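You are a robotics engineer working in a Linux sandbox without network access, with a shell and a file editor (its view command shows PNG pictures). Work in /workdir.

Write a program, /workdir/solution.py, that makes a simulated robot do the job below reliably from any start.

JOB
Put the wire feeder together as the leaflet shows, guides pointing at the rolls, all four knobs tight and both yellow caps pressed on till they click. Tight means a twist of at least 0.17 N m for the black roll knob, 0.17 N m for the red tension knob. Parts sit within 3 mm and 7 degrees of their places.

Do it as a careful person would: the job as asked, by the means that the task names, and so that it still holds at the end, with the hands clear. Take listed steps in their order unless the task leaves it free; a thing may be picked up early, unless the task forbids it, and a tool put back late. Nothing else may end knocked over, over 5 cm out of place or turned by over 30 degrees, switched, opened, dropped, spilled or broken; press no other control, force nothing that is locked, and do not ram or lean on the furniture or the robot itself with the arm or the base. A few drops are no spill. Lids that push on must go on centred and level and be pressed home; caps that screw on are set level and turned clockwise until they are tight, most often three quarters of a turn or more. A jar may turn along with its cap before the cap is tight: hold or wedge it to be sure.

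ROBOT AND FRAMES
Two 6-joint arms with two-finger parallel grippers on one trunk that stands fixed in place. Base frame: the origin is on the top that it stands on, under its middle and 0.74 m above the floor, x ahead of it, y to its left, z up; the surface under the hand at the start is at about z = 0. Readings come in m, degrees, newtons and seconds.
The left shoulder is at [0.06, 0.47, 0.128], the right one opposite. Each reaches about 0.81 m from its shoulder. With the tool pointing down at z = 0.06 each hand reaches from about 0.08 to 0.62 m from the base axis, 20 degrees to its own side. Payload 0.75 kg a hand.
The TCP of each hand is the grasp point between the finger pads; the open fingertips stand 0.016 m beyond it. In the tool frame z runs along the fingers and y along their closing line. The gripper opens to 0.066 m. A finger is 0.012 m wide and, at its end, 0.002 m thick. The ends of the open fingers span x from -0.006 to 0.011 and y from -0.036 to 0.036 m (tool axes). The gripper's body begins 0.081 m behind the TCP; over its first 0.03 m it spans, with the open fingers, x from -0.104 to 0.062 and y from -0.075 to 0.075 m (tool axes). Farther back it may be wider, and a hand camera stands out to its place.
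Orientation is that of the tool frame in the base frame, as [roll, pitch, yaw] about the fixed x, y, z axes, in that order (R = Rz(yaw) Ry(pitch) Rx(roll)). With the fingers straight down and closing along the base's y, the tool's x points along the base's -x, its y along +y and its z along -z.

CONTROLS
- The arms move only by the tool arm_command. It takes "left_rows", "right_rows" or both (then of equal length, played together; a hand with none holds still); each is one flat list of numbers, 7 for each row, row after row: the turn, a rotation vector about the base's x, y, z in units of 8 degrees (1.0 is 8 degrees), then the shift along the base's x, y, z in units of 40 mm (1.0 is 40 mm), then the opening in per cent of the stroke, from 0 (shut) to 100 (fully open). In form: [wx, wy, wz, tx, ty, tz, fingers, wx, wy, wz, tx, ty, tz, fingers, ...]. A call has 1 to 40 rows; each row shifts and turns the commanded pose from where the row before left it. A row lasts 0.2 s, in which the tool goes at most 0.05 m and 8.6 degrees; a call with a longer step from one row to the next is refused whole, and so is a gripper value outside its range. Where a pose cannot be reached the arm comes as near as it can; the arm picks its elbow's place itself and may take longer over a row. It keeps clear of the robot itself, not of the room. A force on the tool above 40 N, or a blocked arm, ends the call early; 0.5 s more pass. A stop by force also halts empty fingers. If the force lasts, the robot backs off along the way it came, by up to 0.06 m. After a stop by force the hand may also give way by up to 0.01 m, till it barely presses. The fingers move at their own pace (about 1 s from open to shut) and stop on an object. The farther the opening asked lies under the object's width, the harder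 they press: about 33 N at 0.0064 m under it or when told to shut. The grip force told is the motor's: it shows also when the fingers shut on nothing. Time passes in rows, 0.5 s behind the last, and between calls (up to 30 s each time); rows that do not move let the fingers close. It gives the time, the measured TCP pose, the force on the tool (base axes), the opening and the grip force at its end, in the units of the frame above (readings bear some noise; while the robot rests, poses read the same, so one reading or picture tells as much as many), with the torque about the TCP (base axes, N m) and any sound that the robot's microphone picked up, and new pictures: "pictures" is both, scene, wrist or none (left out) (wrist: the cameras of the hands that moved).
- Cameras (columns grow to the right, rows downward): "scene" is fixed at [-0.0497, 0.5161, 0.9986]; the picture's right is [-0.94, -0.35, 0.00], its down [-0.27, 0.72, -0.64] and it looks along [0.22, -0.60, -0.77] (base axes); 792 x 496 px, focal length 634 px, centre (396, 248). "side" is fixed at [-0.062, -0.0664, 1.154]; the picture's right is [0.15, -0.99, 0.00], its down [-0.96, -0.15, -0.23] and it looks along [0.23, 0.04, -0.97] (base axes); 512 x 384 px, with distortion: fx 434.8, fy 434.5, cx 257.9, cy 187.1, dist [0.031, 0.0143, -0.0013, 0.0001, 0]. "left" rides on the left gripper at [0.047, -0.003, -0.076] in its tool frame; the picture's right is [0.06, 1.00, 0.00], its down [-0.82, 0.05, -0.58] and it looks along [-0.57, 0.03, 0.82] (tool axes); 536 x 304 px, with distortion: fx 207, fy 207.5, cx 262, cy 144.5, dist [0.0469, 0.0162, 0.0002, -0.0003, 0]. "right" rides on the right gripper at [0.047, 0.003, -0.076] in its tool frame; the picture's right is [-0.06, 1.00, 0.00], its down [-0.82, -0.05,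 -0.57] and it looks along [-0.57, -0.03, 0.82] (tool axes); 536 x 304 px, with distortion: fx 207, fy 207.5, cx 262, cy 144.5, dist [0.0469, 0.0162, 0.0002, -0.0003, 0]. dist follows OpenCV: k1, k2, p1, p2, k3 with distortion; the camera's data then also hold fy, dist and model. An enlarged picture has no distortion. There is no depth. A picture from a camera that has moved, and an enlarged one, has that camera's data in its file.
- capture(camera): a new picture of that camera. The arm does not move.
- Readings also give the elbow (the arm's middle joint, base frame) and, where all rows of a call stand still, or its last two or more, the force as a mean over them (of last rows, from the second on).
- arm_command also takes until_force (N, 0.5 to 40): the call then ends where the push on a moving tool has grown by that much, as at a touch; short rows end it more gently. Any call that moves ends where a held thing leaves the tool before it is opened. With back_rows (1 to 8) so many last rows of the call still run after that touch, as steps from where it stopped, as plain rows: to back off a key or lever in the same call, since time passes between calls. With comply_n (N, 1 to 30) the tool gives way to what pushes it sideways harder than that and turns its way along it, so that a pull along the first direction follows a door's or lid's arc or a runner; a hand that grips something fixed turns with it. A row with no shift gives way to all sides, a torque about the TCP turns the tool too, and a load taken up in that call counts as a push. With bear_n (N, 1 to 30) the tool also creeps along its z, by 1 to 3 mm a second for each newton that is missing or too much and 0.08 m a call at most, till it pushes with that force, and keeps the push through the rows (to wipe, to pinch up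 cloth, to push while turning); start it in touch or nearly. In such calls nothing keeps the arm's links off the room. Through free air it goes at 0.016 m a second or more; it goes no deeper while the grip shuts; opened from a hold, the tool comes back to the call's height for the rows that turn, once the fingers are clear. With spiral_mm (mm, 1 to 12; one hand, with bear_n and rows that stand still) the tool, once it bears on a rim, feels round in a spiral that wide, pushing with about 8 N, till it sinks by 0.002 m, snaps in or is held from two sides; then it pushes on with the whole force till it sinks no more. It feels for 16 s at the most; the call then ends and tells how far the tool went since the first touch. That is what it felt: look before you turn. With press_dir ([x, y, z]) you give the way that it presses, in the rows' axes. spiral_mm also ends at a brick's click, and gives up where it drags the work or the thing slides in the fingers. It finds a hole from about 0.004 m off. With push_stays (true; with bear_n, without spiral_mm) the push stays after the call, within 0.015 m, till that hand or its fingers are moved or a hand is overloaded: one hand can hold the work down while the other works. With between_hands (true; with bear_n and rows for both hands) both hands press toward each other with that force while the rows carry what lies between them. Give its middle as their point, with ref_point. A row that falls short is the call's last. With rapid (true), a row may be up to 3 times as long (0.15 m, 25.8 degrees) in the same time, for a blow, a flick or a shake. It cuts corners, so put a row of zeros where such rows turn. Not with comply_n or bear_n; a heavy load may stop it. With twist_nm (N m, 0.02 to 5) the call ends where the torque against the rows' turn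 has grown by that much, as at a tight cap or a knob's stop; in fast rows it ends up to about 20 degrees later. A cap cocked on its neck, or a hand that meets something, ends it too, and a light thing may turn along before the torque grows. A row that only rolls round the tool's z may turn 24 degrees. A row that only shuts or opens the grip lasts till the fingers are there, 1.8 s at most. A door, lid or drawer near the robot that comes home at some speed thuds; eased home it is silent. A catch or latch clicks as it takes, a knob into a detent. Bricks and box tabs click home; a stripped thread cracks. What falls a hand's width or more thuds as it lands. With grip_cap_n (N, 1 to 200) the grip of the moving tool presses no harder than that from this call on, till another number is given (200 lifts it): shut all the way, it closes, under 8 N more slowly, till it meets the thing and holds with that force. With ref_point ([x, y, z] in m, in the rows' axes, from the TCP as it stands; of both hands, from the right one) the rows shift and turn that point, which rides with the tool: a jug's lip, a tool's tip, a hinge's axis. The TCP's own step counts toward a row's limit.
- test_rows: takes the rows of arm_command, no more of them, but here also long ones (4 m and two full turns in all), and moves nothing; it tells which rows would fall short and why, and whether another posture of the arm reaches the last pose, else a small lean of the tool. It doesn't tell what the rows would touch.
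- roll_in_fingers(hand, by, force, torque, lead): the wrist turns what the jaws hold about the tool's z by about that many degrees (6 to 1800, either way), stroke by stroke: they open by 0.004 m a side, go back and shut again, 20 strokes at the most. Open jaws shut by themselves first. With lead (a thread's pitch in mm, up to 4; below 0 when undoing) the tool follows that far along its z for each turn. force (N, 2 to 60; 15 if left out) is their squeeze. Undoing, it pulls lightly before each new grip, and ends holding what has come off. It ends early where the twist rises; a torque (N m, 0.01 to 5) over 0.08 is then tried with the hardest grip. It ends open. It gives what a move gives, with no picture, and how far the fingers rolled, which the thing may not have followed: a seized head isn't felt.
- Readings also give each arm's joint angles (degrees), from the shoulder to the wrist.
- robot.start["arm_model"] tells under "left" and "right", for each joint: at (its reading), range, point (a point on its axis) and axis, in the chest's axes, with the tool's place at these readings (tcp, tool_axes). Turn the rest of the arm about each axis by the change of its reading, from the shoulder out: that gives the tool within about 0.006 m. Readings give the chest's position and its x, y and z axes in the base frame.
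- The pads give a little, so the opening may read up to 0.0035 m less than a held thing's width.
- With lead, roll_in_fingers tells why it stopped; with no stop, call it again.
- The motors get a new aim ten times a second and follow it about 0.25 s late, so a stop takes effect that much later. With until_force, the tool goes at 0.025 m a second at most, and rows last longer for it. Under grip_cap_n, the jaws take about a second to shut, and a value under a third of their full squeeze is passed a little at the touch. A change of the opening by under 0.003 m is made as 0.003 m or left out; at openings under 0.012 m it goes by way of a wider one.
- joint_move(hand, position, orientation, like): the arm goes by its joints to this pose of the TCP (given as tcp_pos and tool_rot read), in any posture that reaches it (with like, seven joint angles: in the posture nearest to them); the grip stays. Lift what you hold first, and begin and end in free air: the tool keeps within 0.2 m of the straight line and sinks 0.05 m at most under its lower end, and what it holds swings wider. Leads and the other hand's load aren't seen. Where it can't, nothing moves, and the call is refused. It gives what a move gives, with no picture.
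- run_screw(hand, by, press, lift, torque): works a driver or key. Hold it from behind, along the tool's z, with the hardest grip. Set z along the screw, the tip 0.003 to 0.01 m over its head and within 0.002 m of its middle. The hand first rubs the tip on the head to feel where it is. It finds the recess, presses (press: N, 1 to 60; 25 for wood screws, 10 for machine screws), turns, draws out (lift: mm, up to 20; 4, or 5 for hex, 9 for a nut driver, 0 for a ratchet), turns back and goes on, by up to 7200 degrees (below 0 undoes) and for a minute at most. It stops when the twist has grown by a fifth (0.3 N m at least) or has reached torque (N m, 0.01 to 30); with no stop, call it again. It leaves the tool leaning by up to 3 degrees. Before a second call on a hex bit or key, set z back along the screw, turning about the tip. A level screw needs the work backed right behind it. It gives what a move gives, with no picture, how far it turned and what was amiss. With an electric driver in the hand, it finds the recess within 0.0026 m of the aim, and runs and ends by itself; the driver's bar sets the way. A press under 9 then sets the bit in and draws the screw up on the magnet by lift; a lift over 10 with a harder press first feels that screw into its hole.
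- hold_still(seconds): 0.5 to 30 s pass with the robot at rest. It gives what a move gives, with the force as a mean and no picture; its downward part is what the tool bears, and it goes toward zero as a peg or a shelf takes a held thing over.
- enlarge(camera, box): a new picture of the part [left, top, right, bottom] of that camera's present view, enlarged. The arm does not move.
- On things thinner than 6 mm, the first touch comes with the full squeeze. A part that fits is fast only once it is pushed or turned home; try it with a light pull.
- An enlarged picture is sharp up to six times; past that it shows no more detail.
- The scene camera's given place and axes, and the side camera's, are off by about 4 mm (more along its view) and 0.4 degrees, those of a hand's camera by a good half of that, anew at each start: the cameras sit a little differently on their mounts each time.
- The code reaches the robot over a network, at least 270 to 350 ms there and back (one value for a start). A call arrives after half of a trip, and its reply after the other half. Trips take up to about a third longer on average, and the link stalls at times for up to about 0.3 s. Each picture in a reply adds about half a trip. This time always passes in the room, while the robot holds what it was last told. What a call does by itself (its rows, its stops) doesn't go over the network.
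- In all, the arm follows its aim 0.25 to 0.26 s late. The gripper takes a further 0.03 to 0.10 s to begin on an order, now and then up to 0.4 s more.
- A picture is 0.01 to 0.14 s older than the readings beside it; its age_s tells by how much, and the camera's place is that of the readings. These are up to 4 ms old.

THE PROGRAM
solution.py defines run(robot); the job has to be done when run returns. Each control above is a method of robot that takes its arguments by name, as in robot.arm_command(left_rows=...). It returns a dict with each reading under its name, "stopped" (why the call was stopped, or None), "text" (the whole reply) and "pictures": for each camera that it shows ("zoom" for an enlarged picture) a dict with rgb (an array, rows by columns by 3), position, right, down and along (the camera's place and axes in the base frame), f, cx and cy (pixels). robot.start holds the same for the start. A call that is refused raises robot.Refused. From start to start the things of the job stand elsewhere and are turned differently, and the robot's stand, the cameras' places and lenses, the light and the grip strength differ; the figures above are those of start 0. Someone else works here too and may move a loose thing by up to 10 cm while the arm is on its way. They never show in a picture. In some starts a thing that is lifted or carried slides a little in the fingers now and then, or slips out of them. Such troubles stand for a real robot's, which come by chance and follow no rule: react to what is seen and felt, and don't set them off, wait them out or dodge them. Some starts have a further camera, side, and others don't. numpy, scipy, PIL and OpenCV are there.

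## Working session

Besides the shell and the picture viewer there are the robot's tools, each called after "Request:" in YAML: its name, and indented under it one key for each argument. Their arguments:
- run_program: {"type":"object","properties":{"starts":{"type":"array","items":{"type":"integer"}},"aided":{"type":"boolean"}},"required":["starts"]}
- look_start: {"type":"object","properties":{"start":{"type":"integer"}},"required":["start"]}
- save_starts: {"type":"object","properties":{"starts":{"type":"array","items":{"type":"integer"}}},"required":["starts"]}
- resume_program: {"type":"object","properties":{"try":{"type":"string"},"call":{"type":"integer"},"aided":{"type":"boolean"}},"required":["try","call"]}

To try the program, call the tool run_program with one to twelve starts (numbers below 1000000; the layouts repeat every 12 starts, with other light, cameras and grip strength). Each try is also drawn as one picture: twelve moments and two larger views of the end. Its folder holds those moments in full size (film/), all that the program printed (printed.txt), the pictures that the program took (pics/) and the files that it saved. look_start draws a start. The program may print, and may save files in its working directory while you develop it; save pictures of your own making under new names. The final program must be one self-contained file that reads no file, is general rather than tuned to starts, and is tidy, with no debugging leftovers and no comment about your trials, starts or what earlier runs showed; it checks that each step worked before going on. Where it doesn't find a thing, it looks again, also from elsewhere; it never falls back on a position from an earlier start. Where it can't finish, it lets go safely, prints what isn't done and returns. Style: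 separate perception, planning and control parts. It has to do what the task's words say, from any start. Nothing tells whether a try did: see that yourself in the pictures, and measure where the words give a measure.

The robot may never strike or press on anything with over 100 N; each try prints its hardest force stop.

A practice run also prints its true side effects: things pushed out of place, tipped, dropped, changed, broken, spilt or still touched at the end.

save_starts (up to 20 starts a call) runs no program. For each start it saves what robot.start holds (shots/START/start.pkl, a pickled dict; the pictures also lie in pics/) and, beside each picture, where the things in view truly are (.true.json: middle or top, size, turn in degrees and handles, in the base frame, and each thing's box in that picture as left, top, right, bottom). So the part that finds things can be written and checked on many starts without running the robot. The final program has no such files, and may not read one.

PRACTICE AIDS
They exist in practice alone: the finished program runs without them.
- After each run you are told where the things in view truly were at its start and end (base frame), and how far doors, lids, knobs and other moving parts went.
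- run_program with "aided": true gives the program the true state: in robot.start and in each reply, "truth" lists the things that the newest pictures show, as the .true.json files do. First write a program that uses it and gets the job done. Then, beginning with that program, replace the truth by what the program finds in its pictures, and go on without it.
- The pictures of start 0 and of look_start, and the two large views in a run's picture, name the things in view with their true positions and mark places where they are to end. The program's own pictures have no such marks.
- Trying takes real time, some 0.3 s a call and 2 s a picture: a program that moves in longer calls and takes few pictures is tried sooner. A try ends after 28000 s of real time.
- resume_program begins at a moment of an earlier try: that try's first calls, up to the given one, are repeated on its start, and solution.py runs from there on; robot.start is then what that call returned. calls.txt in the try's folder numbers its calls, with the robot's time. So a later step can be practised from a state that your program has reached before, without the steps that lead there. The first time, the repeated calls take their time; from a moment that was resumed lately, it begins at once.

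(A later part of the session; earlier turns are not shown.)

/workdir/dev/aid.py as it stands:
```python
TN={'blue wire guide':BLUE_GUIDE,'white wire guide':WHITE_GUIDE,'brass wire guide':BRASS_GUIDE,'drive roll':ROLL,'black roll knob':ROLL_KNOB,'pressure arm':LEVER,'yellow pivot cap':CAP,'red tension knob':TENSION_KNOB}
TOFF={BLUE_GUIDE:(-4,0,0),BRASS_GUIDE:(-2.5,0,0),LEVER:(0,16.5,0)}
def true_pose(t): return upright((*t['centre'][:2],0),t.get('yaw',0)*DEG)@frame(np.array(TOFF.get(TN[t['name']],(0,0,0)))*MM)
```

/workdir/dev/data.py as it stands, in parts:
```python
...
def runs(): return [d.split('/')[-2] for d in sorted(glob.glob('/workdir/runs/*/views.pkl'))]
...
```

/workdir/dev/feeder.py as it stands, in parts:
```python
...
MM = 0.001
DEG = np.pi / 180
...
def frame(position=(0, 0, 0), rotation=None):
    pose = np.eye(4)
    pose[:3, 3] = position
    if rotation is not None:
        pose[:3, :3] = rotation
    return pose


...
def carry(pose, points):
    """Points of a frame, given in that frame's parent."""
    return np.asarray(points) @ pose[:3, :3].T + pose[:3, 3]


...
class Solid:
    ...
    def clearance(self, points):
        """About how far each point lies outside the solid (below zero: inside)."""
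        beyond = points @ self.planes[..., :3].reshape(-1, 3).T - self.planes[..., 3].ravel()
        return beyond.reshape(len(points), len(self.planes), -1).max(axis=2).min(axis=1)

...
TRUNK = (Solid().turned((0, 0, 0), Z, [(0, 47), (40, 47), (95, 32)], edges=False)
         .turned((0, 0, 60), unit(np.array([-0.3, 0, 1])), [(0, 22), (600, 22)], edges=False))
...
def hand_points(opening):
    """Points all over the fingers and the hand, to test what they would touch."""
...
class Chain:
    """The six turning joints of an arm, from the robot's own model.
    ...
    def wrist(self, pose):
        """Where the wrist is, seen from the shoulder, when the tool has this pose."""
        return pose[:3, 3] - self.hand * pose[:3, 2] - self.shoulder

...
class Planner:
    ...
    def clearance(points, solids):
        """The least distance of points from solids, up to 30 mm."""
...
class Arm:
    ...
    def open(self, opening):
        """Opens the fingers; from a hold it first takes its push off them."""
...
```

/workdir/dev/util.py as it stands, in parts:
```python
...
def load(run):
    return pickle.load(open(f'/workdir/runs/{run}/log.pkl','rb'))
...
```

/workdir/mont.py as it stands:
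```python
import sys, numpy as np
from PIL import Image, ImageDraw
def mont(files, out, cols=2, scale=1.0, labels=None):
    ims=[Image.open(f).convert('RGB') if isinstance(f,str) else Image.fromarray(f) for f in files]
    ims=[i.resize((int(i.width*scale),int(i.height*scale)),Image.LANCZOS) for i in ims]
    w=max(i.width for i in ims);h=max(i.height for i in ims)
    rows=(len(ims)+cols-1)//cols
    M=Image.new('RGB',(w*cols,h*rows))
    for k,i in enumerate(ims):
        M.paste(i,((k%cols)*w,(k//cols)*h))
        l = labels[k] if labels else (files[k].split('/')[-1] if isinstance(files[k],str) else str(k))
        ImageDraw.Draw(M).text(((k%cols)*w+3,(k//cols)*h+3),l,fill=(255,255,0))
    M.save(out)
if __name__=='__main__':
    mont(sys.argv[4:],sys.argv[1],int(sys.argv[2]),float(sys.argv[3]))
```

```bash
cd /workdir; cat src/70_*; cat dev/logwrap.py; cat dev/drop.py
```

```text
# =============================================================================
# Control: the job
# =============================================================================

class Fitter:
    """Carries out the leaflet's steps in their order, looking, feeling and listening as it goes."""

    TIGHT = 0.33

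    def __init__(self, hand):
        self.hand, self.arm, self.bench, self.planner = hand, hand.arm, hand.bench, hand.planner
        self.done = set()
        self.strokes = Counter()

    def open_steps(self):
        return [step for step in LEAFLET_STEPS if step not in self.done]

    # ---- putting parts on their seats

    def off_seat(self, step):
        """How far the held part is from its seat: aside, and above."""
        offset = (self.hand.tool() @ self.hand.held.pose)[:3, 3] - self.bench.seat(step)[:3, 3]
        print(f"   t={self.arm.reply['t']} off seat", offset / MM, 'tilt', round(tilt_of(self.hand.tool() @ self.hand.held.pose) / DEG, 1), 'F', self.arm.reading('ft_force'))  #D
        return np.linalg.norm(offset[:2]), offset[2]

    def is_down(self, step):
        aside, above = self.off_seat(step)
        return aside < 4 * MM and above < step.rest + 2.2 * MM

    def bear(self, *push, **options):
        self.arm.bear(*push, **options)
        self.hand.check_hold()

    def sink(self, step):
        """Bears down lightly for as long as the part goes down."""
        before, above = np.inf, self.off_seat(step)[1]
        for _ in range(8):
            if above < step.rest + MM or (above > before - 1.5 * MM and self.arm.load > 4.5):
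                return
            self.bear(5, 5 + int((above - step.rest) / (3 * MM)))
            before, above = above, self.off_seat(step)[1]

    def feel_in(self, step, stage):
        """Seeks the fit for a part that bears on a rim: in a spiral, or by turning it to and fro."""
        print('   FEEL', stage)  #D
        partly_in = self.off_seat(step)[1] < step.entry - 3.5 * MM
        if step.kind.period and (stage == 1) != partly_in:
            self.bear(4, 0, np.repeat((1, -1, -1, 1), 4)[:, None] * np.r_[Z * DEG, 0, 0, 0])
            self.sink(step)
        else:
            self.bear(6, 2, spiral_mm=4)

    def insert(self, step):
        """Brings the held part over its seat and works it down; tells whether the grasp allowed that."""
        hand = self.hand
        for _ in range(4):
            placement = self.planner.placement(step, hand.held.pose, self.arm.angles)
            if placement is None:
                return False

            def over_seat(height):
                return shifted(self.bench.seat(step) @ placement[1] @ inverse(hand.held.pose), (step.entry + height) * Z)

            hand.travel(self.planner.posture(over_seat(34 * MM)))
            hand.look()
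            if self.planner.placement(step, hand.held.pose, self.arm.angles) is None:
                return False
            self.arm.sounds.clear()
            hand.lower_to(over_seat(3 * MM), 1.8 * MM, 12 * MM)
            self.sink(step)
            for stage in range(3):
                if self.is_down(step):
                    break
                self.feel_in(step, stage)
            if step.fastening != 'snap' or not self.is_down(step):
                hand.look()
            if self.is_down(step):
                return True
            hand.go(over_seat(40 * MM), 0.3)
        raise Setback('the part does not go down onto its seat')

    def clicked(self):
        """Whether the last thing heard of a cap was its click, not the pop with which it comes off."""
        heard = ' '.join(self.arm.sounds)
        return max(heard.rfind('snap'), heard.rfind('click')) > heard.rfind('pop')

    def press_home(self):
        """Presses the held cap down till it clicks."""
        for force in (14, 22, 30):
            if not self.clicked():
                self.bear(force, 10)
        if not self.clicked():
            raise Setback('the cap did not click')

    def place(self, step):
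        """Fetches a part and puts it on its seat, by way of a new grasp where the first doesn't fit there."""
        for _ in range(5):
            if not self.hand.held:
                self.hand.pick_up(step)
            if self.hand.grasp.firm and self.insert(step):
                if step.fastening == 'snap':
                    self.press_home()
                self.bench.fitted.append(step)
                return
            self.hand.set_down()
        raise Setback('the part cannot be taken up in a way that fits')

    # ---- screwing knobs down

    def over_knob(self, step):
        """The tool's pose for gripping a knob on its thread, with the wrist rolled as it is."""
        height = max(0.0, step.rest - (1 + self.strokes[step]) * MM) + step.kind.grips[0][0][2] + PINCH[2] + 1.5 * MM
        return upright(self.bench.seat(step)[:3, 3] + height * Z, heading(self.hand.tool()[:3, 0])) @ FINGERS_DOWN

    def centre_on_knob(self, step, tolerance):
        pose = self.over_knob(step)
        for _ in range(3):
            if np.linalg.norm(step_between(pose, self.hand.tool()) * (0.05, 0.05, 0, 1, 1, 0.5)) > tolerance:
                self.hand.go(pose, 0.3)

    def regrip_knob(self, step, roll, force):
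        """Lets go of the knob, rolls the wrist to an angle and grips again."""
        arm, width = self.arm, step.kind.grips[0][2]
        arm.open(width + 20 * MM)
        self.centre_on_knob(step, 3 * MM)
        arm.roll(roll - arm.angles[5])
        self.centre_on_knob(step, 1.5 * MM)
        arm.shut(force)
        if not arm.grips(width):
            raise Setback('the knob is not between the fingers')

    def tighten(self, step):
        """Turns a knob slowly with the full grip; tells whether the twist rose until it was tight."""
        self.regrip_knob(step, -60 * DEG, 200)
        twists = []
        while len(twists) < 20 and (len(twists) < 4 or max(twists[-3:]) > 0.12):
            self.arm.roll(4 * DEG)
            twists.append(self.arm.twist)
            if len(twists) > 1 and min(twists[-2:]) >= self.TIGHT - 0.04 and max(twists[-2:]) >= self.TIGHT:
                print('   tight', self.strokes[step], [float(t) for t in twists])  #D
                return True
        print('   not tight', [float(t) for t in twists])  #D
        return False

    def screw_down(self, step):
        """Runs a knob down its thread with a light grip, pressing on it at first, and tightens it."""
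        arm, hand = self.arm, self.hand
        if not hand.held:
            hand.travel(self.planner.inspections(step, arm.angles)[0], step.kind.grips[0][2] + 20 * MM)
            hand.lower_to(self.over_knob(step), 3 * MM, 28 * MM)
        hand.held = None
        for _ in range(14):
            self.regrip_knob(step, -163 * DEG, 15)
            push = {'bear_n': 4} if self.strokes[step] < 2 else {'sink': MM}
            binds = arm.roll(325 * DEG, twist_nm=0.15, **push) or arm.twist > 0.13
            print(f"   t={arm.reply['t']} stroke", round(arm.angles[5] / DEG), arm.twist, arm.opening, arm.load)  #D
            if binds and self.strokes[step] < 2:
                print('   COCKED')  #D
                arm.shut()
                arm.roll(-163 * DEG - arm.angles[5])
                continue
            self.strokes[step] += 1
            if binds and self.tighten(step):
                return
        raise Setback('the knob does not get tight')

    # ---- checking

    def sits_right(self, step, seen):
        off = step_between(self.bench.seat(step), seen.pose)
        return seen.support > 0.28 and seen.contrast > 0.3 and np.linalg.norm(off[:3]) < 6 * DEG and off[5] < step.rest + 3 * MM

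    def unseat(self, step, seen):
        """Opens a step again; its part counts as a loose one, where it was seen or wherever it is found."""
        print('  UNSEAT', step, seen and (seen.contrast, seen.support))  #D
        self.bench.fitted.remove(step)
        self.done.discard(step)
        del self.strokes[step]
        if seen and seen.contrast > 0.3:
            self.bench.loose.append(Part(step.kind, upright(seen.pose[:3, 3], heading(seen.pose[:3, 0]))))
        else:
            self.bench.upset.add(step.kind)
            self.hand.lost_at = self.bench.seat(step)[:3, 3] * (1, 1, 0)

    def inspect(self, step):
        """Looks at a seat from close by, from several sides if need be; opens the step again if its part is amiss."""
        seen = None
        print('  INSPECT', step)  #D
        for posture in self.planner.inspections(step, self.arm.angles)[:3]:
            self.hand.travel(posture, FULL_OPENING)
            seen = self.bench.see_seated(self.hand.look(), step) or seen
            if seen and self.sits_right(step, seen):
                return
        self.unseat(step, seen)

    def confirm(self, steps):
        """Checks the parts of these steps, and any other in view that no knob or cap holds down."""
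        for step in self.bench.fitted[::-1]:
            if not any(other.holds_down(step) for other in self.bench.fitted) and (step in steps or not step.fastening):
                seen = self.bench.see_seated(self.hand.view, step)
                if (seen and not self.sits_right(step, seen)) or (not seen and step in steps):
                    self.inspect(step)

    # ---- the whole

    def take_stock(self, step):
        """After a setback: finds out whether a part that was let go of at its seat is on it."""
        lost_at = self.hand.lost_at
        if lost_at is not None and step not in self.bench.fitted and np.hypot(*(self.bench.seat(step)[:3, 3] - lost_at)[:2]) < 40 * MM:
            self.bench.fitted.append(step)
        if step in self.bench.fitted:
            self.hand.lost_at = None
            self.inspect(step)

    def carry_out(self, step):
        """One go at a step, from finding the part to checking it on its seat."""
        print('=====', step, 'call', len(self.arm.robot.log) - 1)  #D
        self.take_stock(step)
        if step not in self.bench.fitted:
            self.place(step)
        if step.fastening == 'thread':
            self.screw_down(step)
        self.hand.let_go()
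        if step.fastening == 'snap' and not self.clicked():
            self.unseat(step, self.bench.see_seated(self.hand.view, step))
            raise Setback('the cap is not fast')
        self.done.add(step)
        self.confirm([step])

    def assemble(self):
        self.hand.persist('finding the feeder', self.hand.survey)
        for _ in range(2 * len(LEAFLET_STEPS)):
            step = self.open_steps()[0]
            self.hand.persist(step, self.carry_out, step)
            if not self.open_steps():
                print('===== last check call', len(self.arm.robot.log) - 1)  #D
                self.hand.persist('the last check', self.confirm, LEAFLET_STEPS)
            if not self.open_steps():
                return


def run(robot):
    hand = Hand(robot, 'right', helper=Hand(robot, 'left'))
    fitter = Fitter(hand)
    global FITTER; FITTER = fitter  #D
    try:
        fitter.assemble()
    except Setback as setback:
        print(f'Giving up: {setback}.')
    hand.withdraw()
    left = fitter.open_steps()
    print('Not done: ' + ', '.join(map(str, left)) if left else 'The feeder is assembled.')

# ---- development wrapper ----
import pickle as _pk, time as _tm, traceback as _tb, cv2 as _cv
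class _Log:
    def __init__(s, robot):
        s._r=robot; s.Refused=robot.Refused; s.log=[]; s._old=[]
        if _RESUME:
            s._old=_pk.load(open(f'/workdir/runs/{_RESUME[0]}/log.pkl','rb'))[:_RESUME[1]+1]; s.start=s._replay('start')
        else: s.start=robot.start; s._add('start',{},robot.start)
    def _replay(s,name):
        e=s._old.pop(0); s.log.append(e); assert e[0]==name,(len(s.log),e[0],name)
        if 'refused' in e[2]: raise s.Refused(e[2]['refused'])
        return {**e[2],'pictures':{c:{**p,'rgb':_cv.imdecode(np.frombuffer(p['png'],np.uint8),1)} for c,p in e[2]['pictures'].items()}}
    def _add(s,name,kw,r):
        q={k:v for k,v in r.items() if k!='pictures'}
        q['pictures']={c:{**{k:v for k,v in p.items() if k!='rgb'},'png':_cv.imencode('.png',p['rgb'])[1].tobytes()} for c,p in r.get('pictures',{}).items()}
        s.log.append((name,kw,q))
    def __getattr__(s,name):
        def g(**kw):
            if s._old: return s._replay(name)
            try: r=getattr(s._r,name)(**kw)
            except s.Refused as e:
                s.log.append((name,kw,{'refused':str(e),'pictures':{}})); raise
            s._add(name,kw,r); return r
        return g
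_VIEWS=[]; _take_in=Bench.take_in
def _logged_take_in(self,picture,angles,opening,held=None,**kw):
    v=_take_in(self,picture,angles,opening,held,**kw); c=self.calibration
    if not kw: _VIEWS.append(dict(call=len(LOG.log)-1,pose=v.pose,tool=c.tool(angles),mount=c.mount(),plate=c.plate(),opening=opening,angles=angles,held=held and (held.kind.name,held.pose),
        fitted=[LEAFLET_STEPS.index(x) for x in self.fitted],leaflets=self.leaflets,state=c.state,first=c.first_plate,loose=[(p.kind.name,p.pose) for p in self.loose]))
    return v
Bench.take_in=_logged_take_in
_run=run
def run(robot):
    global LOG
    L=LOG=_Log(robot); t0=_tm.time(); _cv.setNumThreads(1)
    import sys as _sys
    _so=_sys.stdout; _sys.stdout=open('out.txt','w',buffering=1)
    try: _run(L)
    except Exception: print(_tb.format_exc()); print(_tb.format_exc()[-600:],file=_so)
    finally:
        _sys.stdout.close(); _sys.stdout=_so
        print('real time',round(_tm.time()-t0),'cpu',round(_tm.process_time()),'calls',len(L.log))
        _pk.dump(L.log,open('log.pkl','wb')); _pk.dump(_VIEWS,open('views.pkl','wb'))
# ---- practice only: lets chosen parts fall, to exercise the recovery
_send=Arm.send; _DROP={}
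def _dropping_send(self,steps,**options):
    hand=FITTER.hand
    if not _DROP:
        st=self.robot.start; T=st.get('truth',[])
        special=any((t['name']=='black roll knob' and t['centre'][0]>.46 and t['centre'][1]>.07) or (t['name']=='white wire guide' and abs(t['centre'][0]-.302)<.005 and abs(t['centre'][1]+.04)<.015) for t in T)
        rng=np.random.default_rng(int(1e4*abs(sum(st['right_tcp_pos']))))
        _DROP.update(rng=rng,steps={} if special else {LEAFLET_STEPS[i]:int(rng.integers(0,3)) for i in rng.choice(13,N_DROPS,replace=False)})
        print('# drops',{str(k):v for k,v in _DROP['steps'].items()})
    step=(FITTER.open_steps() or [None])[0]; steps=np.reshape(steps,(-1,6))
    if self is hand.arm and hand.held and step in _DROP['steps'] and len(steps)>3 and not options:
        _DROP['steps'][step]-=1
        if _DROP['steps'][step]<0:
            del _DROP['steps'][step]
            k=int(_DROP['rng'].integers(2,len(steps)-1)); a=100*(self.opening+8*MM)/FULL_OPENING
            rows=np.c_[steps[:,:3]/self.ROW_TURN,steps[:,3:]/self.ROW_SHIFT,np.zeros(len(steps))][:k+2]; rows[k:,6]=a
            self.robot.arm_command(right_rows=rows.ravel().tolist())
            r=self.robot.arm_command(right_rows=[0.0]*7); r['stopped']='the held thing left the tool (practice)'
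            print('  DROPPED at',np.array(r['right_tcp_pos'])/MM,'call',len(self.robot.log)-1); self._take(r); return self.stopped
    return _send(self,steps,**options)
Arm.send=_dropping_send
N_DROPS=2
```

```bash
cd /workdir; ls shots | wc -l; ls runs; cat > tmp/sp.py <<'E'
import pickle,glob,numpy as np
np.set_printoptions(precision=3,suppress=True,linewidth=200)
L=[];R=[]
for s in range(92):
    try: d=pickle.load(open(f'/workdir/shots/{s}/start.pkl','rb'))
    except Exception as e: continue
    L.append(list(d['left_tcp_pos'])+list(d['left_tool_rot'])+[s]); R.append(list(d['right_tcp_pos'])+list(d['right_tool_rot'])+[s])
L=np.array(L);R=np.array(R)
print(L.min(0),L.max(0)); print(R.min(0),R.max(0))
print(L[np.argsort(L[:,1])[:10]]); print(R[np.argsort(-R[:,1])[:10]])
E
python3 tmp/sp.py; cat dev/t6.py; cat dev/world.py; cat dev/sum.py; cat dev/seg.py; cat dev/lk.py; cat dev/rd.py
```

```text
92
002_start0
003_start0
004_start0
004_start2
004_start6
005_start1
005_start10
005_start3
006_start0
006_start2
006_start6
007_start1
007_start7
008_start1
009_start1
011_start0
011_start1
011_start2
012_start10
012_start11
012_start3
012_start4
012_start5
012_start6
012_start7
012_start8
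012_start9
013_start12
013_start13
013_start14
013_start15
013_start16
013_start17
013_start18
013_start19
013_start20
013_start21
013_start22
013_start23
014_start24
014_start25
014_start26
014_start27
014_start28
014_start29
014_start30
014_start31
014_start32
014_start33
014_start34
014_start44
[   0.288    0.005    0.203 -180.      -0.9   -180.       0.   ] [  0.398   0.471   0.325 180.     -0.4   180.     91.   ]
[   0.247   -0.496    0.24  -180.      -0.9   -180.       0.   ] [  0.414  -0.304   0.371 180.     -0.4   180.     91.   ]
[[   0.288    0.005    0.237  179.2     -0.4    179.7     27.   ]
 [   0.397    0.469    0.299  179.9     -0.8   -180.       4.   ]
 [   0.397    0.469    0.285  179.9     -0.8   -180.      52.   ]
 [   0.397    0.469    0.295  179.9     -0.8   -180.      64.   ]
 [   0.396    0.469    0.203  179.9     -0.8    180.      76.   ]
 [   0.396    0.469    0.203  179.9     -0.8    180.      88.   ]
 [   0.396    0.469    0.203  179.9     -0.8   -180.      40.   ]
 [   0.397    0.469    0.267  179.9     -0.7    180.      16.   ]
 [   0.397    0.469    0.29   179.9     -0.8    179.8     71.   ]
 [   0.397    0.469    0.28   179.9     -0.7    179.8     59.   ]]
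[[   0.286   -0.304    0.334 -179.6     -0.7   -179.9     66.   ]
 [   0.284   -0.308    0.34  -179.5     -0.5   -180.      41.   ]
 [   0.283   -0.308    0.317 -179.5     -0.6   -179.9     22.   ]
 [   0.282   -0.309    0.358 -179.5     -0.6   -179.9     24.   ]
 [   0.282   -0.309    0.355 -179.5     -0.6   -179.9     83.   ]
 [   0.28    -0.311    0.338 -179.5     -0.4    180.      29.   ]
 [   0.28    -0.312    0.352 -179.5     -0.5   -179.9     80.   ]
 [   0.279   -0.312    0.35  -179.5     -0.5   -180.      88.   ]
 [   0.279   -0.313    0.359 -179.5     -0.6   -179.9     82.   ]
 [   0.275   -0.316    0.349 -179.5     -0.5   -180.      75.   ]]
from world import *
import time
for run,call,si in (('013_start18',37,1),('013_start20',223,6)):
    d,b,P=world(run,call); step=LEAFLET_STEPS[si]; part=[p for p in b.loose if p.kind is step.kind][0]
    t=time.time(); g=P.grasp_for(part,step,d['angles']); print(part.middle/MM,time.time()-t)
    if g: print('right',g.cost,g.firm,g.width,g.opening,180-tilt_of(g.tool)/DEG,g.hover/DEG,P.way_out(part))
    L=load(run); st=L[0][2]; ch=Chain(st,'left'); v=View(pic(st['pictures']['left']))
    print(ch.rest/DEG, ch.limits.T/DEG, ch.elbow_up(ch.pose(ch.rest))/DEG)
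    c=Calibration(ch,inverse(ch.pose(ch.rest))@v.pose); c.begin(b.calibration.plate()); b2=Bench(c); b2.learn_from(b,KINDS); P2=Planner(b2)
    part=[p for p in b2.loose if p.kind is step.kind][0]
    t=time.time(); g=P2.grasp_for(part,step,ch.rest); print(time.time()-t)
    if g: print('left',g.cost,g.firm,g.width,g.opening,180-tilt_of(g.tool)/DEG,g.hover/DEG)
    for p in P2.bearings():
        q=P2.posture(p); print(p[:3,3],q if q is None else q/DEG)
"""world(run,call): bench and planner as they were at a call"""
from data import *
KIND={k.name:k for k in TN.values()}
def world(run,call):
    V=pickle.load(open(f'/workdir/runs/{run}/views.pkl','rb')); d=[d for d in V if d['call']<=call][-1]; L=load(run)
    c=Calibration(Chain(L[0][2],'right'),d['mount']); c.begin(d['first']); c.state=d['state'].copy(); c.state[c.MOUNT]=0; c.last_angles=d['angles']
    b=Bench(c); b.leaflets=d['leaflets']; b.fitted=[LEAFLET_STEPS[i] for i in d['fitted']]; b.loose=[Part(KIND[n],p) for n,p in d['loose']]
    return d,b,Planner(b)
import sys,glob,re
for d in sorted(glob.glob(f'/workdir/runs/{sys.argv[1]}_*'),key=lambda d:int(d.split('start')[1])):
    out=[];feel=[];step='';last=None
    for l in open(d+'/out.txt'):
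        l=l.strip()
        if l.startswith('====='): step=''.join(w[0] if i else w[:3] for i,w in enumerate(l[6:].replace('(','').split()[:-2]))+l.split()[-1]
        elif step.startswith('las') and l.startswith('INSPECT'): continue
        elif l.startswith('FEEL'): feel.append(step[:3]+l[-1])
        elif re.match(r'(SETBACK|fit|no fit|t=|held|seated|grasp|width|search|leaflet|tight|down|again|NEW|plate|The feeder is|>> None \| stopped in row \d+ \(right hand\): (the torque grew|it sank)|>> snap|#)',l): continue
        else:
            l=l[:int(sys.argv[2]) if len(sys.argv)>2 else 110]
            if l not in [o[1] for o in out[-4:]]: out.append((step,l))
    print('##',d.split('/')[-1],'feel:',' '.join(feel))
    for s,l in out[:int(sys.argv[3]) if len(sys.argv)>3 else 16]: print('  ',s,l)
"""seg.py RUN call [n]: prints out.txt from the step that begins at that call"""
import sys,re
ls=open(f'/workdir/runs/{sys.argv[1]}/out.txt').read().splitlines()
i=next((k for k,l in enumerate(ls) if l.startswith('=====') and l.endswith(' '+sys.argv[2])),0)
skip=sys.argv[4] if len(sys.argv)>4 else r'fit |again|seated'
out=[l for l in ls[i:] if not re.match(r'\s*('+skip+')',l)]
a,b=(map(int,sys.argv[3].split(':')) if ':' in sys.argv[3] else (0,int(sys.argv[3])))
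print('\n'.join(re.sub(r'\s+',' ',l)[:150] for l in out[a:b]))
"""lk.py RUN call call ... : montage of hand pictures with the known solids drawn; prints readings"""
from world import *
run=sys.argv[1]; L=load(run); ims=[]
for c in map(int,sys.argv[2:]):
    d,b,P=world(run,c); r=L[d['call']][2]; side=list(r['pictures'])[0]; v=View(pic(r['pictures'][side])); v.pose=d['pose']
    im=overlay(v,[(p.kind.shape,inverse(v.pose)@p.pose) for p in b.loose]+([(KIND[d['held'][0]].shape,inverse(d['mount'])@d['held'][1],(0,255,0))] if d['held'] else []),1)
    im=np.uint8(255*(im/255)**0.75); cv2.putText(im,str(d['call']),(3,14),0,.5,(0,255,255)); ims.append(im)
    print(d['call'],d['tool'][:3,3]/MM,d['angles']/DEG)
ims+=[0*ims[0]]*(len(ims)%2)
cv2.imwrite('/workdir/tmp/lk.png',np.vstack([np.hstack(ims[i:i+2]) for i in range(0,len(ims),2)])[...,::-1])
"""rd.py RUN a b [name]: readings"""
from util import *
L=load(sys.argv[1]); np.set_printoptions(precision=1)
for i in range(int(sys.argv[2]),min(len(L),int(sys.argv[3]))):
    n,kw,r=L[i]
    if 'refused' in r: print(i,r['refused']); continue
    s='left' if 'left_rows' in kw or kw.get('camera')=='left' else 'right'
    if n=='capture':
        if len(sys.argv)>4: print(i,'pic',[(t['centre'],t['yaw'],t['tilt']) for t in r.get('truth',[]) if sys.argv[4] in t['name']])
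    else: print(i,len(kw[s+'_rows'])//7,np.array(r[s+'_tcp_pos'])*1e3,np.delete(r[s+'_joint angles'],2),r[s+'_ft_force'],r[s+'_grip_width'],(r['stopped'] or '')[:70],r.get('heard') or '')
```

```bash
cd /workdir; cat dev/data.py dev/util.py; cat > tmp/near.py <<'E'
import json,glob,numpy as np
for s in range(12):
    fs=glob.glob(f'/workdir/shots/{s}/**/*.true.json',recursive=True)
    T={}
    for f in fs:
        d=json.load(open(f)); d=d if isinstance(d,list) else d.get('things',d)
        for t in d:
            c=t.get('centre') or t.get('middle') or t.get('top')
            T[(t['name'],round(c[0],3),round(c[1],3))]=c
    L=sorted(T,key=lambda k:np.hypot(k[1],k[2]))[:2]
    print(s,[(k,round(float(np.hypot(k[1],k[2])),3)) for k in L])
E
python3 tmp/near.py
```

```text
"""Labelled hand views: for each run, the views without a held part, with the true loose parts in the calibration's frame."""
from util import *
import feeder as F, os
from feeder import *
exec(open('/workdir/dev/aid.py').read())
def runs(): return [d.split('/')[-2] for d in sorted(glob.glob('/workdir/runs/*/views.pkl'))]
def views(run,held=False):
    V=pickle.load(open(f'/workdir/runs/{run}/views.pkl','rb')); L=load(run); lay=int(run.split('start')[1])%12
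    true_plate=upright((.27,-.22 if lay==7 else -.17,.035),-90*DEG)
    for d in V:
        if bool(d['held'])!=held or d['call']>=len(L): continue
        r=L[d['call']][2]; v=View(pic(r['pictures']['right'])); v.leave_out(finger_shapes(d['opening']),d['mount']); v.pose=d['pose']
        v.marks=Colours(v).marks
        T=d['plate']@inverse(true_plate)
        c=Calibration(Chain(L[0][2],'right'),d['mount']); c.begin(d['plate']); b=Bench(c); b.leaflets=V[-1]['leaflets']; b.fitted=[LEAFLET_STEPS[i] for i in d['fitted']]
        parts=[Part(TN[t['name']],T@true_pose(t)) for t in r['truth'] if t['name'] in TN and t['centre'][2]<.03 and t.get('tilt',0)<20]
        yield d,v,b,parts,r
import pickle, cv2, numpy as np, sys, glob
sys.path.insert(0,'/workdir')
from mont import mont
def load(run):
    return pickle.load(open(f'/workdir/runs/{run}/log.pkl','rb'))
def pic(p):
    q=dict(p); q['rgb']=cv2.imdecode(np.frombuffer(p['png'],np.uint8),1); return q
def shots(L,cams=('right','left','zoom')):
    out=[]
    for i,(n,kw,r) in enumerate(L):
        for c in r['pictures']:
            if c in cams: out.append((i,c,r))
    return out
np.set_printoptions(precision=2,suppress=True,linewidth=200)
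def overlay(view,items,scale=2,crop=None,gain=1.0):
    import feeder as F
    im=np.clip(view.rgb*float(gain),0,255).astype(np.uint8)
    im=cv2.resize(im,None,fx=scale,fy=scale,interpolation=cv2.INTER_CUBIC)
    for it in items:
        solid,pose=it[:2]; col=it[2] if len(it)>2 else (255,0,255)
        e=F.EdgeSet(view,solid,pose,it[3] if len(it)>3 else ())
        if len(e)==0: continue
        px,n=e.project(pose)
        for p in (px+0.5)*scale-0.5: cv2.circle(im,(int(round(p[0]*16)),int(round(p[1]*16))),12,col,-1,cv2.LINE_AA,4)
    if crop is not None:
        l,t,r,b=[int(c*scale) for c in crop]; im=im[max(t,0):b,max(l,0):r]
    return im
0 [(('blue wire guide', 0.105, -0.026), 0.108), (('drive roll', 0.108, 0.111), 0.155)]
1 [(('blue wire guide', 0.08, -0.061), 0.101), (('drive roll', 0.157, -0.014), 0.158)]
2 [(('white wire guide', 0.202, -0.001), 0.202), (('drive roll', 0.202, 0.096), 0.224)]
3 [(('drive roll', 0.102, 0.084), 0.132), (('blue wire guide', 0.15, -0.065), 0.163)]
4 [(('blue wire guide', 0.092, -0.038), 0.1), (('drive roll', 0.105, 0.111), 0.153)]
5 [(('white wire guide', 0.128, -0.081), 0.151), (('drive roll', 0.14, 0.123), 0.186)]
6 [(('blue wire guide', 0.097, 0.046), 0.107), (('drive roll', 0.216, 0.126), 0.25)]
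7 [(('drive roll', 0.115, 0.083), 0.142), (('blue wire guide', 0.11, -0.17), 0.202)]
8 [(('blue wire guide', 0.191, -0.056), 0.199), (('drive roll', 0.204, 0.073), 0.217)]
9 [(('brass wire guide', 0.188, -0.064), 0.199), (('drive roll', 0.19, 0.063), 0.2)]
10 [(('drive roll', 0.1, -0.017), 0.101), (('drive roll', 0.11, 0.055), 0.123)]
11 [(('drive roll', 0.135, -0.014), 0.136), (('blue wire guide', 0.127, 0.114), 0.171)]
```

```bash
cd /workdir; python3 dev/seg.py 014_start30 0 400 | grep -n "white" | head -30; grep -n "=====" runs/014_start30/out.txt | head -12
```

```text
15: NEW white guide 0.27 0.84 0.92 0.78 [309.3 -42.1 14.9] 0
42:===== white guide (middle) call 37
43: FORGET white guide [309.4 -42.1 14.9]
45: search ['white guide']
46: NEW white guide 0.25 0.86 0.87 0.63 [309. -42.2 14.9] 0
50:white guide (middle): stopped in row 6 (right hand): the force on the tool changed by as much as was asked; the commanded pose now lies on the row's l
53:===== white guide (middle) call 59
54:white guide (middle): the part does not stay where it was seen
57:===== white guide (middle) call 75
58: FORGET white guide [308.5 -42.6 15. ]
60: search ['white guide']
61: NEW white guide 0.26 0.85 0.86 0.64 [308.3 -42.8 14.9] 0
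63: search ['white guide']
64: NEW white guide 0.29 0.7 0.65 0.62 [308.9 -43.2 14.9] 0
73:white guide (middle): stopped in row 7 (right hand): the force on the tool changed by as much as was asked; the commanded pose now lies on the row's l
76:===== white guide (middle) call 99
51:===== blue guide (inlet side) call 18
75:===== white guide (middle) call 37
101:===== white guide (middle) call 59
118:===== white guide (middle) call 75
148:===== white guide (middle) call 99
213:===== brass guide (outlet side) call 153
240:===== drive roll (inlet side) call 173
269:===== drive roll (outlet side) call 192
315:===== black roll knob (inlet side) call 229
367:===== black roll knob (outlet side) call 303
436:===== pressure arm (inlet side) call 389
466:===== pressure arm (outlet side) call 409
```

```bash
cd /workdir/dev; cat > t9.py <<'E'
from data import *
np.set_printoptions(precision=0)
for run in runs():
    if run<'012': continue
    L=load(run); ch=Chain(L[0][2],'right'); rows=[]
    for i,(n,kw,r) in enumerate(L):
        if n!='arm_command' or 'refused' in r or 'right_rows' not in kw: continue
        pose=frame(r['right_tcp_pos'],Rotation.from_euler('xyz',np.array(r['right_tool_rot'])*DEG).as_matrix())
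        P=carry(pose,hand_points(round(r['right_grip_width'],3))); c=TRUNK.clearance(P)
        w=TRUNK.clearance((ch.wrist(pose)+ch.shoulder)[None])[0]
        s=r.get('right hand out of reach, approached as far as the arm can','')
        rows.append((i,c.min()/MM,hand_points(0.03)[c.argmin()]/MM,w/MM,'meet' in s))
    ok=[x for x in rows if not x[4]]; bad=[x for x in rows if x[4]]
    a=min(ok,key=lambda x:x[1]); b=min(ok,key=lambda x:x[3])
    print(run,'ok: hand %d@%d'%(a[1],a[0]),a[2],'wrist %d'%b[3],'| bad',[(x[0],round(x[1]),round(x[3])) for x in bad[:5]])
E
python3 t9.py
```

```text
012_start10 ok: hand 14@91 [ 28.  59. -43.] wrist 120 | bad [(431, 343, 417), (438, 342, 417), (445, 342, 417)]
012_start11 ok: hand 39@67 [ 62. -20. -70.] wrist 130 | bad []
012_start3 ok: hand 33@101 [ 28. -59. -43.] wrist 95 | bad []
012_start4 ok: hand 16@57 [ 28.  59. -43.] wrist 114 | bad []
012_start5 ok: hand 15@110 [-104.   25.  -80.] wrist 129 | bad []
012_start6 ok: hand 12@26 [  8. -59. -43.] wrist 103 | bad []
012_start7 ok: hand 39@112 [ 28.  59. -43.] wrist 132 | bad []
012_start8 ok: hand 17@36 [ 28. -59. -43.] wrist 127 | bad []
012_start9 ok: hand 16@197 [  35.  -35. -230.] wrist 62 | bad []
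013_start12 ok: hand 14@350 [  28.   59. -111.] wrist 97 | bad [(333, 25, 97), (334, 25, 97), (335, 25, 97), (336, 24, 97), (337, 25, 98)]
013_start13 ok: hand 22@32 [ 8. 20. 12.] wrist 133 | bad []
013_start14 ok: hand 26@213 [  28.  -59. -111.] wrist 103 | bad []
013_start15 ok: hand 35@107 [ 28. -59. -43.] wrist 131 | bad []
013_start16 ok: hand 13@20 [-13.  59. -43.] wrist 127 | bad []
013_start17 ok: hand 13@31 [-104.   25.  -80.] wrist 103 | bad []
013_start18 ok: hand 9@23 [  8.  59. -43.] wrist 136 | bad []
013_start19 ok: hand 41@112 [ 28.  59. -43.] wrist 134 | bad []
013_start20 ok: hand 20@35 [ 28. -59. -43.] wrist 133 | bad []
013_start21 ok: hand 20@726 [  35.   35. -190.] wrist 56 | bad []
013_start22 ok: hand 23@72 [ 28. -59. -43.] wrist 122 | bad [(406, 341, 416), (408, 341, 415), (409, 341, 415), (410, 341, 415), (411, 341, 415)]
013_start23 ok: hand 39@76 [ 62. -20. -70.] wrist 130 | bad []
014_start24 ok: hand 28@17 [ 62.  20. -70.] wrist 133 | bad []
014_start25 ok: hand 22@22 [ 8. 20. 12.] wrist 133 | bad []
014_start26 ok: hand 10@290 [-104.  -25. -115.] wrist 66 | bad [(276, 11, 67), (278, 11, 67), (280, 11, 67), (282, 11, 67), (284, 11, 67)]
014_start27 ok: hand 133@169 [-104.   25.  -80.] wrist 260 | bad [(11, 163, 295), (13, 163, 295), (17, 234, 366), (19, 245, 366), (21, 233, 365)]
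014_start28 ok: hand 16@22 [-13.  59. -43.] wrist 128 | bad []
014_start29 ok: hand 8@103 [  35.   35. -150.] wrist 46 | bad []
014_start30 ok: hand 7@134 [ -35.  -35. -230.] wrist 46 | bad []
014_start31 ok: hand 18@60 [  28.  -59. -111.] wrist 82 | bad []
014_start32 ok: hand 60@129 [ 28.  59. -70.] wrist 162 | bad []
014_start33 ok: hand 73@54 [-33.  59. -70.] wrist 167 | bad []
014_start34 ok: hand 15@71 [ 28.  59. -43.] wrist 123 | bad []
014_start44 ok: hand 61@41 [-104.  -25.  -80.] wrist 130 | bad []
```

```bash
cd /workdir/dev; cat > t10.py <<'E'
from data import *
np.set_printoptions(precision=0)
for run,calls in (('013_start12',(332,333,337,350)),('014_start26',(274,275,276,290)),('012_start10',(431,)),('014_start27',(11,))):
    L=load(run); ch=Chain(L[0][2],'right')
    for i in calls:
        n,kw,r=L[i]
        if n!='arm_command': continue
        pose=frame(r['right_tcp_pos'],Rotation.from_euler('xyz',np.array(r['right_tool_rot'])*DEG).as_matrix())
        P=carry(pose,hand_points(round(r['right_grip_width'],3))); c=TRUNK.clearance(P)
        print(run,i,pose[:3,3]/MM,r['right_tool_rot'],r['right_grip_width'],round(c.min()/MM),hand_points(0.03)[c.argmin()]/MM,P[c.argmin()]/MM,r['right_joint angles'],r.get('right hand out of reach, approached as far as the arm can','')[:260])
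E
python3 t10.py
```

```text
013_start12 333 [ 105. -131.   36.] [-171.2, 71.4, -174.7] 0.0147 25 [   8.   59. -111.] [  0. -73.  61.] [112.2, 32.8, 0.0, 113.2, -58.4, 88.4, 146.9] row 7 (row 7: the arm would meet the robot's body; short by 0.004 m and 6.0 degrees)
013_start12 337 [ 105. -131.   36.] [-171.4, 71.9, -175.0] 0.0147 25 [   8.   59. -111.] [  0. -73.  61.] [112.3, 33.1, 0.0, 113.1, -58.5, 88.9, 147.2] row 2 (row 2: the arm would meet the robot's body; short by 0.004 m and 6.0 degrees)
013_start12 350 [ 104. -130.   88.] [-170.4, 72.1, -174.1] 0.0658 15 [  28.   59. -111.] [ -5. -47.  92.] [112.4, 25.4, 0.0, 112.8, -58.6, 93.2, 140.3] 
014_start26 274 [183.  18.  38.] [-174.0, -53.4, 27.4] 0.0236 12 [-104.  -25. -115.] [ 39. -43.  25.] [91.4, 26.2, 0.0, 109.4, -81.8, 42.8, -54.9] 
014_start26 275 [179.  20.  31.] [-175.3, -53.9, 29.6] 0.0236 11 [-104.  -25. -115.] [ 36. -43.  16.] [91.8, 27.4, 0.0, 109.4, -83.7, 42.8, -53.7] 
014_start26 276 [179.  20.  31.] [-175.4, -54.0, 29.6] 0.0236 11 [-104.  -25. -115.] [ 36. -43.  16.] [91.9, 27.4, 0.0, 109.4, -83.7, 42.9, -53.7] row 1 (row 1: the arm would meet the robot's body; short by 0.007 m and 1.0 degrees)
014_start26 290 [179.  21.  32.] [-175.6, -54.1, 29.8] 0.0236 10 [-104.  -25. -115.] [ 36. -43.  16.] [91.9, 27.5, 0.0, 109.2, -83.7, 43.0, -53.9] 
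012_start10 431 [ 200. -428.   42.] [-179.4, -0.7, -146.1] 0.0485 343 [ -33.   59. -111.] [ 190. -351.  152.] [17.8, -29.1, 0.0, 155.2, -1.0, 54.5, -15.6] row 3 (row 3: the arm would meet the robot's body; short by 0.004 m and 0.0 degrees)
014_start27 11 [268. -99. 136.] [178.7, 2.2, 117.8] 0.0661 163 [ 28. -59. -70.] [ 184. -109.  203.] [62.0, 14.7, 0.0, 88.4, -2.5, 77.1, 124.7] row 5 (row 5: the arm would meet the other arm; short by 0.004 m and 6.0 degrees)
```

```bash
cd /workdir; cat > tmp/near2.py <<'E'
import json,glob,numpy as np
for s in range(6,92,12):
    fs=glob.glob(f'/workdir/shots/{s}/**/*.true.json',recursive=True)
    T={}
    for f in fs:
        d=json.load(open(f)); d=d if isinstance(d,list) else d.get('things',d)
        for t in d:
            if 'white' in t['name'] or 'plate' in t['name'] or 'feeder' in t['name']: T[t['name']]={k:v for k,v in t.items() if k in('centre','yaw','tilt','turn')}
    print(s,T)
E
python3 tmp/near2.py; python3 dev/seg.py 014_start30 37 140 'fit |seated' | cut -c1-130 | head -120
```

```text
6 {'white wire guide': {'centre': [0.302, -0.039, 0.015], 'yaw': -152.0, 'tilt': 0}}
18 {'white wire guide': {'centre': [0.302, -0.039, 0.015], 'yaw': -152.0, 'tilt': 0}}
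30 {'white wire guide': {'centre': [0.302, -0.039, 0.015], 'yaw': -152.0, 'tilt': 0}}
42 {'white wire guide': {'centre': [0.302, -0.039, 0.015], 'yaw': -152.0, 'tilt': 0}}
54 {'white wire guide': {'centre': [0.302, -0.039, 0.015], 'yaw': -152.0, 'tilt': 0}}
66 {'white wire guide': {'centre': [0.302, -0.039, 0.015], 'yaw': -152.0, 'tilt': 0}}
78 {'white wire guide': {'centre': [0.302, -0.039, 0.015], 'yaw': -152.0, 'tilt': 0}}
90 {'white wire guide': {'centre': [0.302, -0.039, 0.015], 'yaw': -152.0, 'tilt': 0}}
===== white guide (middle) call 37
 again white guide 0.14 0.33 0.69 0.5 [-13.2 -10.9 0. ]
 again brass guide 0.19 1.0 0.81 0.56 [ 1.1 -0.5 0. ]
 again white guide 0.14 0.78 0.49 0.73 [11.5 10.4 0. ]
 again white guide 0.14 0.31 0.75 0.0 [-10.9 -12.6 -0. ]
 FORGET white guide [309.4 -42.1 14.9]
 GONE
 search ['white guide']
 NEW white guide 0.25 0.86 0.87 0.63 [309. -42.2 14.9] 0
 again white guide 0.14 0.41 0.75 0.44 [ -8.8 -11.2 0. ]
 again white guide 0.13 0.83 0.64 0.67 [ 9.2 11. 0. ]
 again white guide 0.13 0.89 0.66 0.61 [-0.9 -0.2 0. ]
 grasp [307.2 -43.3 29. ] lean 0 q [ 59.1 30.5 75.3 3.3 75.4 -146.8] open 21.0 cost 15.55
 t=186.2 miss [-0.1 -0.1 -0.1] [-0.5 -0.7 0.6] F [ 3.3 7.1 -0.4]
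 >> None | stopped in row 6 (right hand): the force on the tool changed by as much as was asked; the commanded pose now lies on th
white guide (middle): stopped in row 6 (right hand): the force on the tool changed by as much as was asked; the commanded pose now
 SETBACK at call 55
 t=191.5 miss [-0.5 0.3 -0.1] [ 2.1 2.8 -6.3] F [ 0.3 0.3 -2.9]
===== white guide (middle) call 59
 again white guide 0.14 0.58 0.79 0.53 [-13.1 -6.9 3.1]
 again white guide 0.14 0.88 0.64 0.72 [13.2 7. -3.1]
 again white guide 0.14 0.51 0.84 0.56 [-13.5 -7.5 3.1]
 again white guide 0.14 0.83 0.67 0.74 [13.5 7.5 -3.1]
 again white guide 0.14 0.84 0.78 0.35 [-15. -2. 3.1]
 again white guide 0.15 0.9 0.65 0.75 [14.9 1.9 -3.1]
white guide (middle): the part does not stay where it was seen
 SETBACK at call 71
 t=246.1 miss [-0.6 -0. 0. ] [ 2.2 0.9 -3.8] F [-0.6 -1. -3.3]
===== white guide (middle) call 75
 again white guide 0.13 0.83 0.81 0.3 [-12.9 -1.5 3.1]
 FORGET white guide [308.5 -42.6 15. ]
 GONE
 search ['white guide']
 NEW white guide 0.26 0.85 0.86 0.64 [308.3 -42.8 14.9] 0
 again white guide 0.13 0.38 0.69 0.46 [-10.7 -9.9 0. ]
 UNSEEN
 search ['white guide']
 NEW white guide 0.29 0.7 0.65 0.62 [308.9 -43.2 14.9] 0
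 again white guide 0.14 0.65 0.76 0.67 [-0.2 0.6 0. ]
 grasp [308.8 -39.7 28.6] lean 18 q [ 64.8 39.4 61.6 -10.8 91.6 40.1] open 21.0 cost 19.39
 t=311.9 miss [-0.1 0. -0.1] [ 1.2 -1.6 -0.2] F [0.6 0.7 1.7]
 t=314.1 miss [ 0.4 -0.1 0.9] [-7. 5.4 2.3] F [0.4 3.8 4.8]
 t=315.9 miss [ 0.6 -0.3 1. ] [-6. 5.4 0.9] F [ 0.3 10.7 8.6]
 t=317.7 miss [-1.4 0.7 -1.6] [ 15.1 -10.8 -9.1] F [-0.3 0.3 -3. ]
 t=319.5 miss [-0.1 -0.3 -0.1] [-3.3 1.8 1.1] F [2.9 8. 0.3]
 t=321.2 miss [ 0.2 -0.1 -0.1] [0.2 0.2 1.4] F [ 2.7 8.1 -0.6]
 >> None | stopped in row 7 (right hand): the force on the tool changed by as much as was asked; the commanded pose now lies on th
white guide (middle): stopped in row 7 (right hand): the force on the tool changed by as much as was asked; the commanded pose now
 SETBACK at call 95
 t=326.8 miss [-0.4 0.3 0.1] [ 1.1 1.7 -5.7] F [ 0.8 -0.2 -2.5]
 again white guide 0.15 0.95 0.87 0.7 [ 9.4 2.6 -8. ]
===== white guide (middle) call 99
 again white guide 0.12 0.98 0.54 0.77 [-0.4 0.3 0. ]
 grasp [312. -29.1 19.1] lean 32 q [ 68.5 51.6 44.6 -21. 106.1 130.3] open 63.2 cost 16.74
 t=337.8 miss [-0.3 0.2 0. ] [-1.2 -0.9 -5.3] F [ 5.2 11.8 -0.6]
 t=340.0 miss [ 0.4 -0.1 -0.2] [ 0.4 -0.5 5.5] F [0.9 2.3 2.5]
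 t=341.7 miss [ 0.7 -0.2 0.2] [0.9 0.9 4.2] F [-2.8 -3.2 6.9]
 width 54.699999999999996 33.2
 ASIDE [4.5 7.8 0. ]
 t=345.4 miss [ 0.2 -0.1 -0.8] [ 2.3 -0.7 -3.1] F [-3.8 -9.2 1.8]
 t=347.2 miss [-0.6 0.1 -0.5] [ 1.4 -0.1 -5.3] F [-0.1 -1.6 -2.6]
 held 0.69 179 [ 0.1 -0.4 1.6] [ 0.9 -0.6 -1.2]
 set down at [ 0. -190. 0.] 0.0
 no fit 0.0 0
 held 0.8 179 [0.3 1.5 0.4] [ 0. -0.2 0.7]
 t=357.9 miss [ 0. 0. -0.2] [ 1.1 -0.6 -0.9] F [1.2 2.1 1.1]
 t=359.7 miss [-0. -0.5 -0.4] [-0.1 0.3 4. ] F [ 0.2 -2.8 16.4]
 down [-0.1 -0. 8.3]
 t=366.0 miss [-0.9 0.4 0.2] [-0.1 -1.5 -3.3] F [ 0.1 -1. -3.1]
 no fit 0.0 0
 again white guide 0.16 1.0 0.73 0.56 [ 10. -14. 3.1]
 no fit 0.0 0
 again white guide 0.14 1.0 0.92 0.6 [-0.9 1.7 0. ]
 grasp [ 10.6 -205. 30.1] lean 0 q [ 99.7 -8.8 131. 3.3 59.2 -18.6] open 38.0 cost 3.21
 t=376.7 miss [-0.3 0.1 0.2] [-0.2 0.8 0.1] F [0.7 1.6 2.5]
 t=378.9 miss [0.2 0.1 0. ] [0.3 0.7 0.2] F [-0.4 -0.2 3.1]
 width 12.9 33.2
 t=382.4 miss [ 0.3 -0.1 -0.4] [ 0.9 -0.3 1.1] F [ 0.3 -0.6 -2.2]
 no fit 0.0 0
 held 0.62 182 [-0.3 3.5 -0.1] [ 0.5 0. -0.6]
 set down at [ -15. -190. 0.] 0.0
 ROUTE TIGHT [-8, -16, -25, -29]
 no fit 0.0 0
 held 0.54 181 [-0.1 -1.4 -0.3] [-0.5 0.2 -0. ]
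 t=388.5 miss [ 0.4 0.2 -0.1] [-0.2 1.2 0.9] F [-0.5 0.4 1.8]
 t=390.5 miss [-0.4 -0.1 -0. ] [ 0.5 -1.2 -1.2] F [-0.1 0.4 0.7]
 down [ 0.6 -1.4 1.2]
 t=397.2 miss [-0.9 -0.2 0.2] [ 0.7 -1.1 -2.6] F [-0.4 -1.1 -3.2]
 no fit 0.92 18
 again white guide 0.15 1.0 0.94 0.67 [ 0.8 -0.7 0. ]
 ROUTE TIGHT [-7, -10, -22, -30]
 no fit 0.0 0
 again white guide 0.14 1.0 0.93 0.64 [-0.8 1.2 0. ]
 grasp [ -15.1 -189.6 29. ] lean 0 q [104.2 -4.9 127. 3.3 59.3 -14.5] open 38.0 cost 0.27
 t=405.0 miss [-0. 0.3 -0.2] [-0.5 0.1 -0.2] F [-0.1 1. 1.8]
 t=407.3 miss [0. 0. 0.] [ 0.6 0.3 -1.2] F [0. 1. 2.7]
 width 12.9 33.0
 t=410.9 miss [-0.1 -0.4 -0.3] [-0.1 1.2 0.7] F [ 0.2 -0.1 -3.7]
 no fit 0.0 0
 held 0.59 180 [-0.2 -0.8 -0.1] [ 0.2 0.1 -2.2]
 held 0.59 180 [ 0.3 -0.1 -0.1] [ 0.4 -0.1 -0.9]
 t=418.2 miss [ 0.1 -0.1 0.2] [ 0.1 0.7 -0.1] F [1.7 1.7 1.1]
 t=420.1 miss [-0.2 0.2 -0.2] [ 0.6 -0.9 0.5] F [0.3 0.6 2.5]
 t=420.1 off seat [ 0.6 -0.9 11.5] tilt 0.3 F [0.3 0.6 2.5]
 t=422.6 off seat [0. 0.2 0. ] tilt 0.2 F [-0.8 0. 14.6]
 t=422.6 off seat [0. 0.2 0. ] tilt 0.2 F [-0.8 0. 14.6]
 held 0.68 179 [ 0. -0.7 0.1] [-0.5 -0.1 0.3]
 t=422.6 off seat [ 0.4 0.3 -0.1] tilt 0.8 F [-0.8 0. 14.6]
 t=428.0 miss [-0.5 0.2 -0.1] [ 0.5 -1.5 -3.7] F [-0.4 0.3 -2.9]
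===== brass guide (outlet side) call 153
 again drive roll 0.27 1.0 0.97 0.68 [-1.3 -3. 0. ]
 again brass guide 0.13 1.0 0.86 0.48 [-3.2 -0.3 0. ]
 grasp [407.9 -25.5 29. ] lean 0 q [ 51. 49. 41.8 3.3 90.5 -64.3] open 38.0 cost 0.8
 t=437.1 miss [-0.6 0.3 -0.6] [ 0.9 -0.9 -5.9] F [8.1 9.3 1.4]
 t=439.1 miss [ 0.2 -0. 0.4] [-1.3 0. 1.1] F [6.4 8.6 0.1]
 width 13.299999999999999 33.0
 t=442.5 miss [-0.2 0.2 -0.2] [ 1.3 1.4 -2.7] F [ 0.9 -0.9 -3.4]
 held 0.52 183 [-0. 0.9 -0.2] [-0.5 -0. 1.7]
 held 0.54 183 [-0.1 -1.3 0.3] [-0.7 -0. 0.4]
 t=454.0 miss [-0.3 0.3 -0.1] [-0.7 -0.2 -2.2] F [1.5 1.4 0. ]
```

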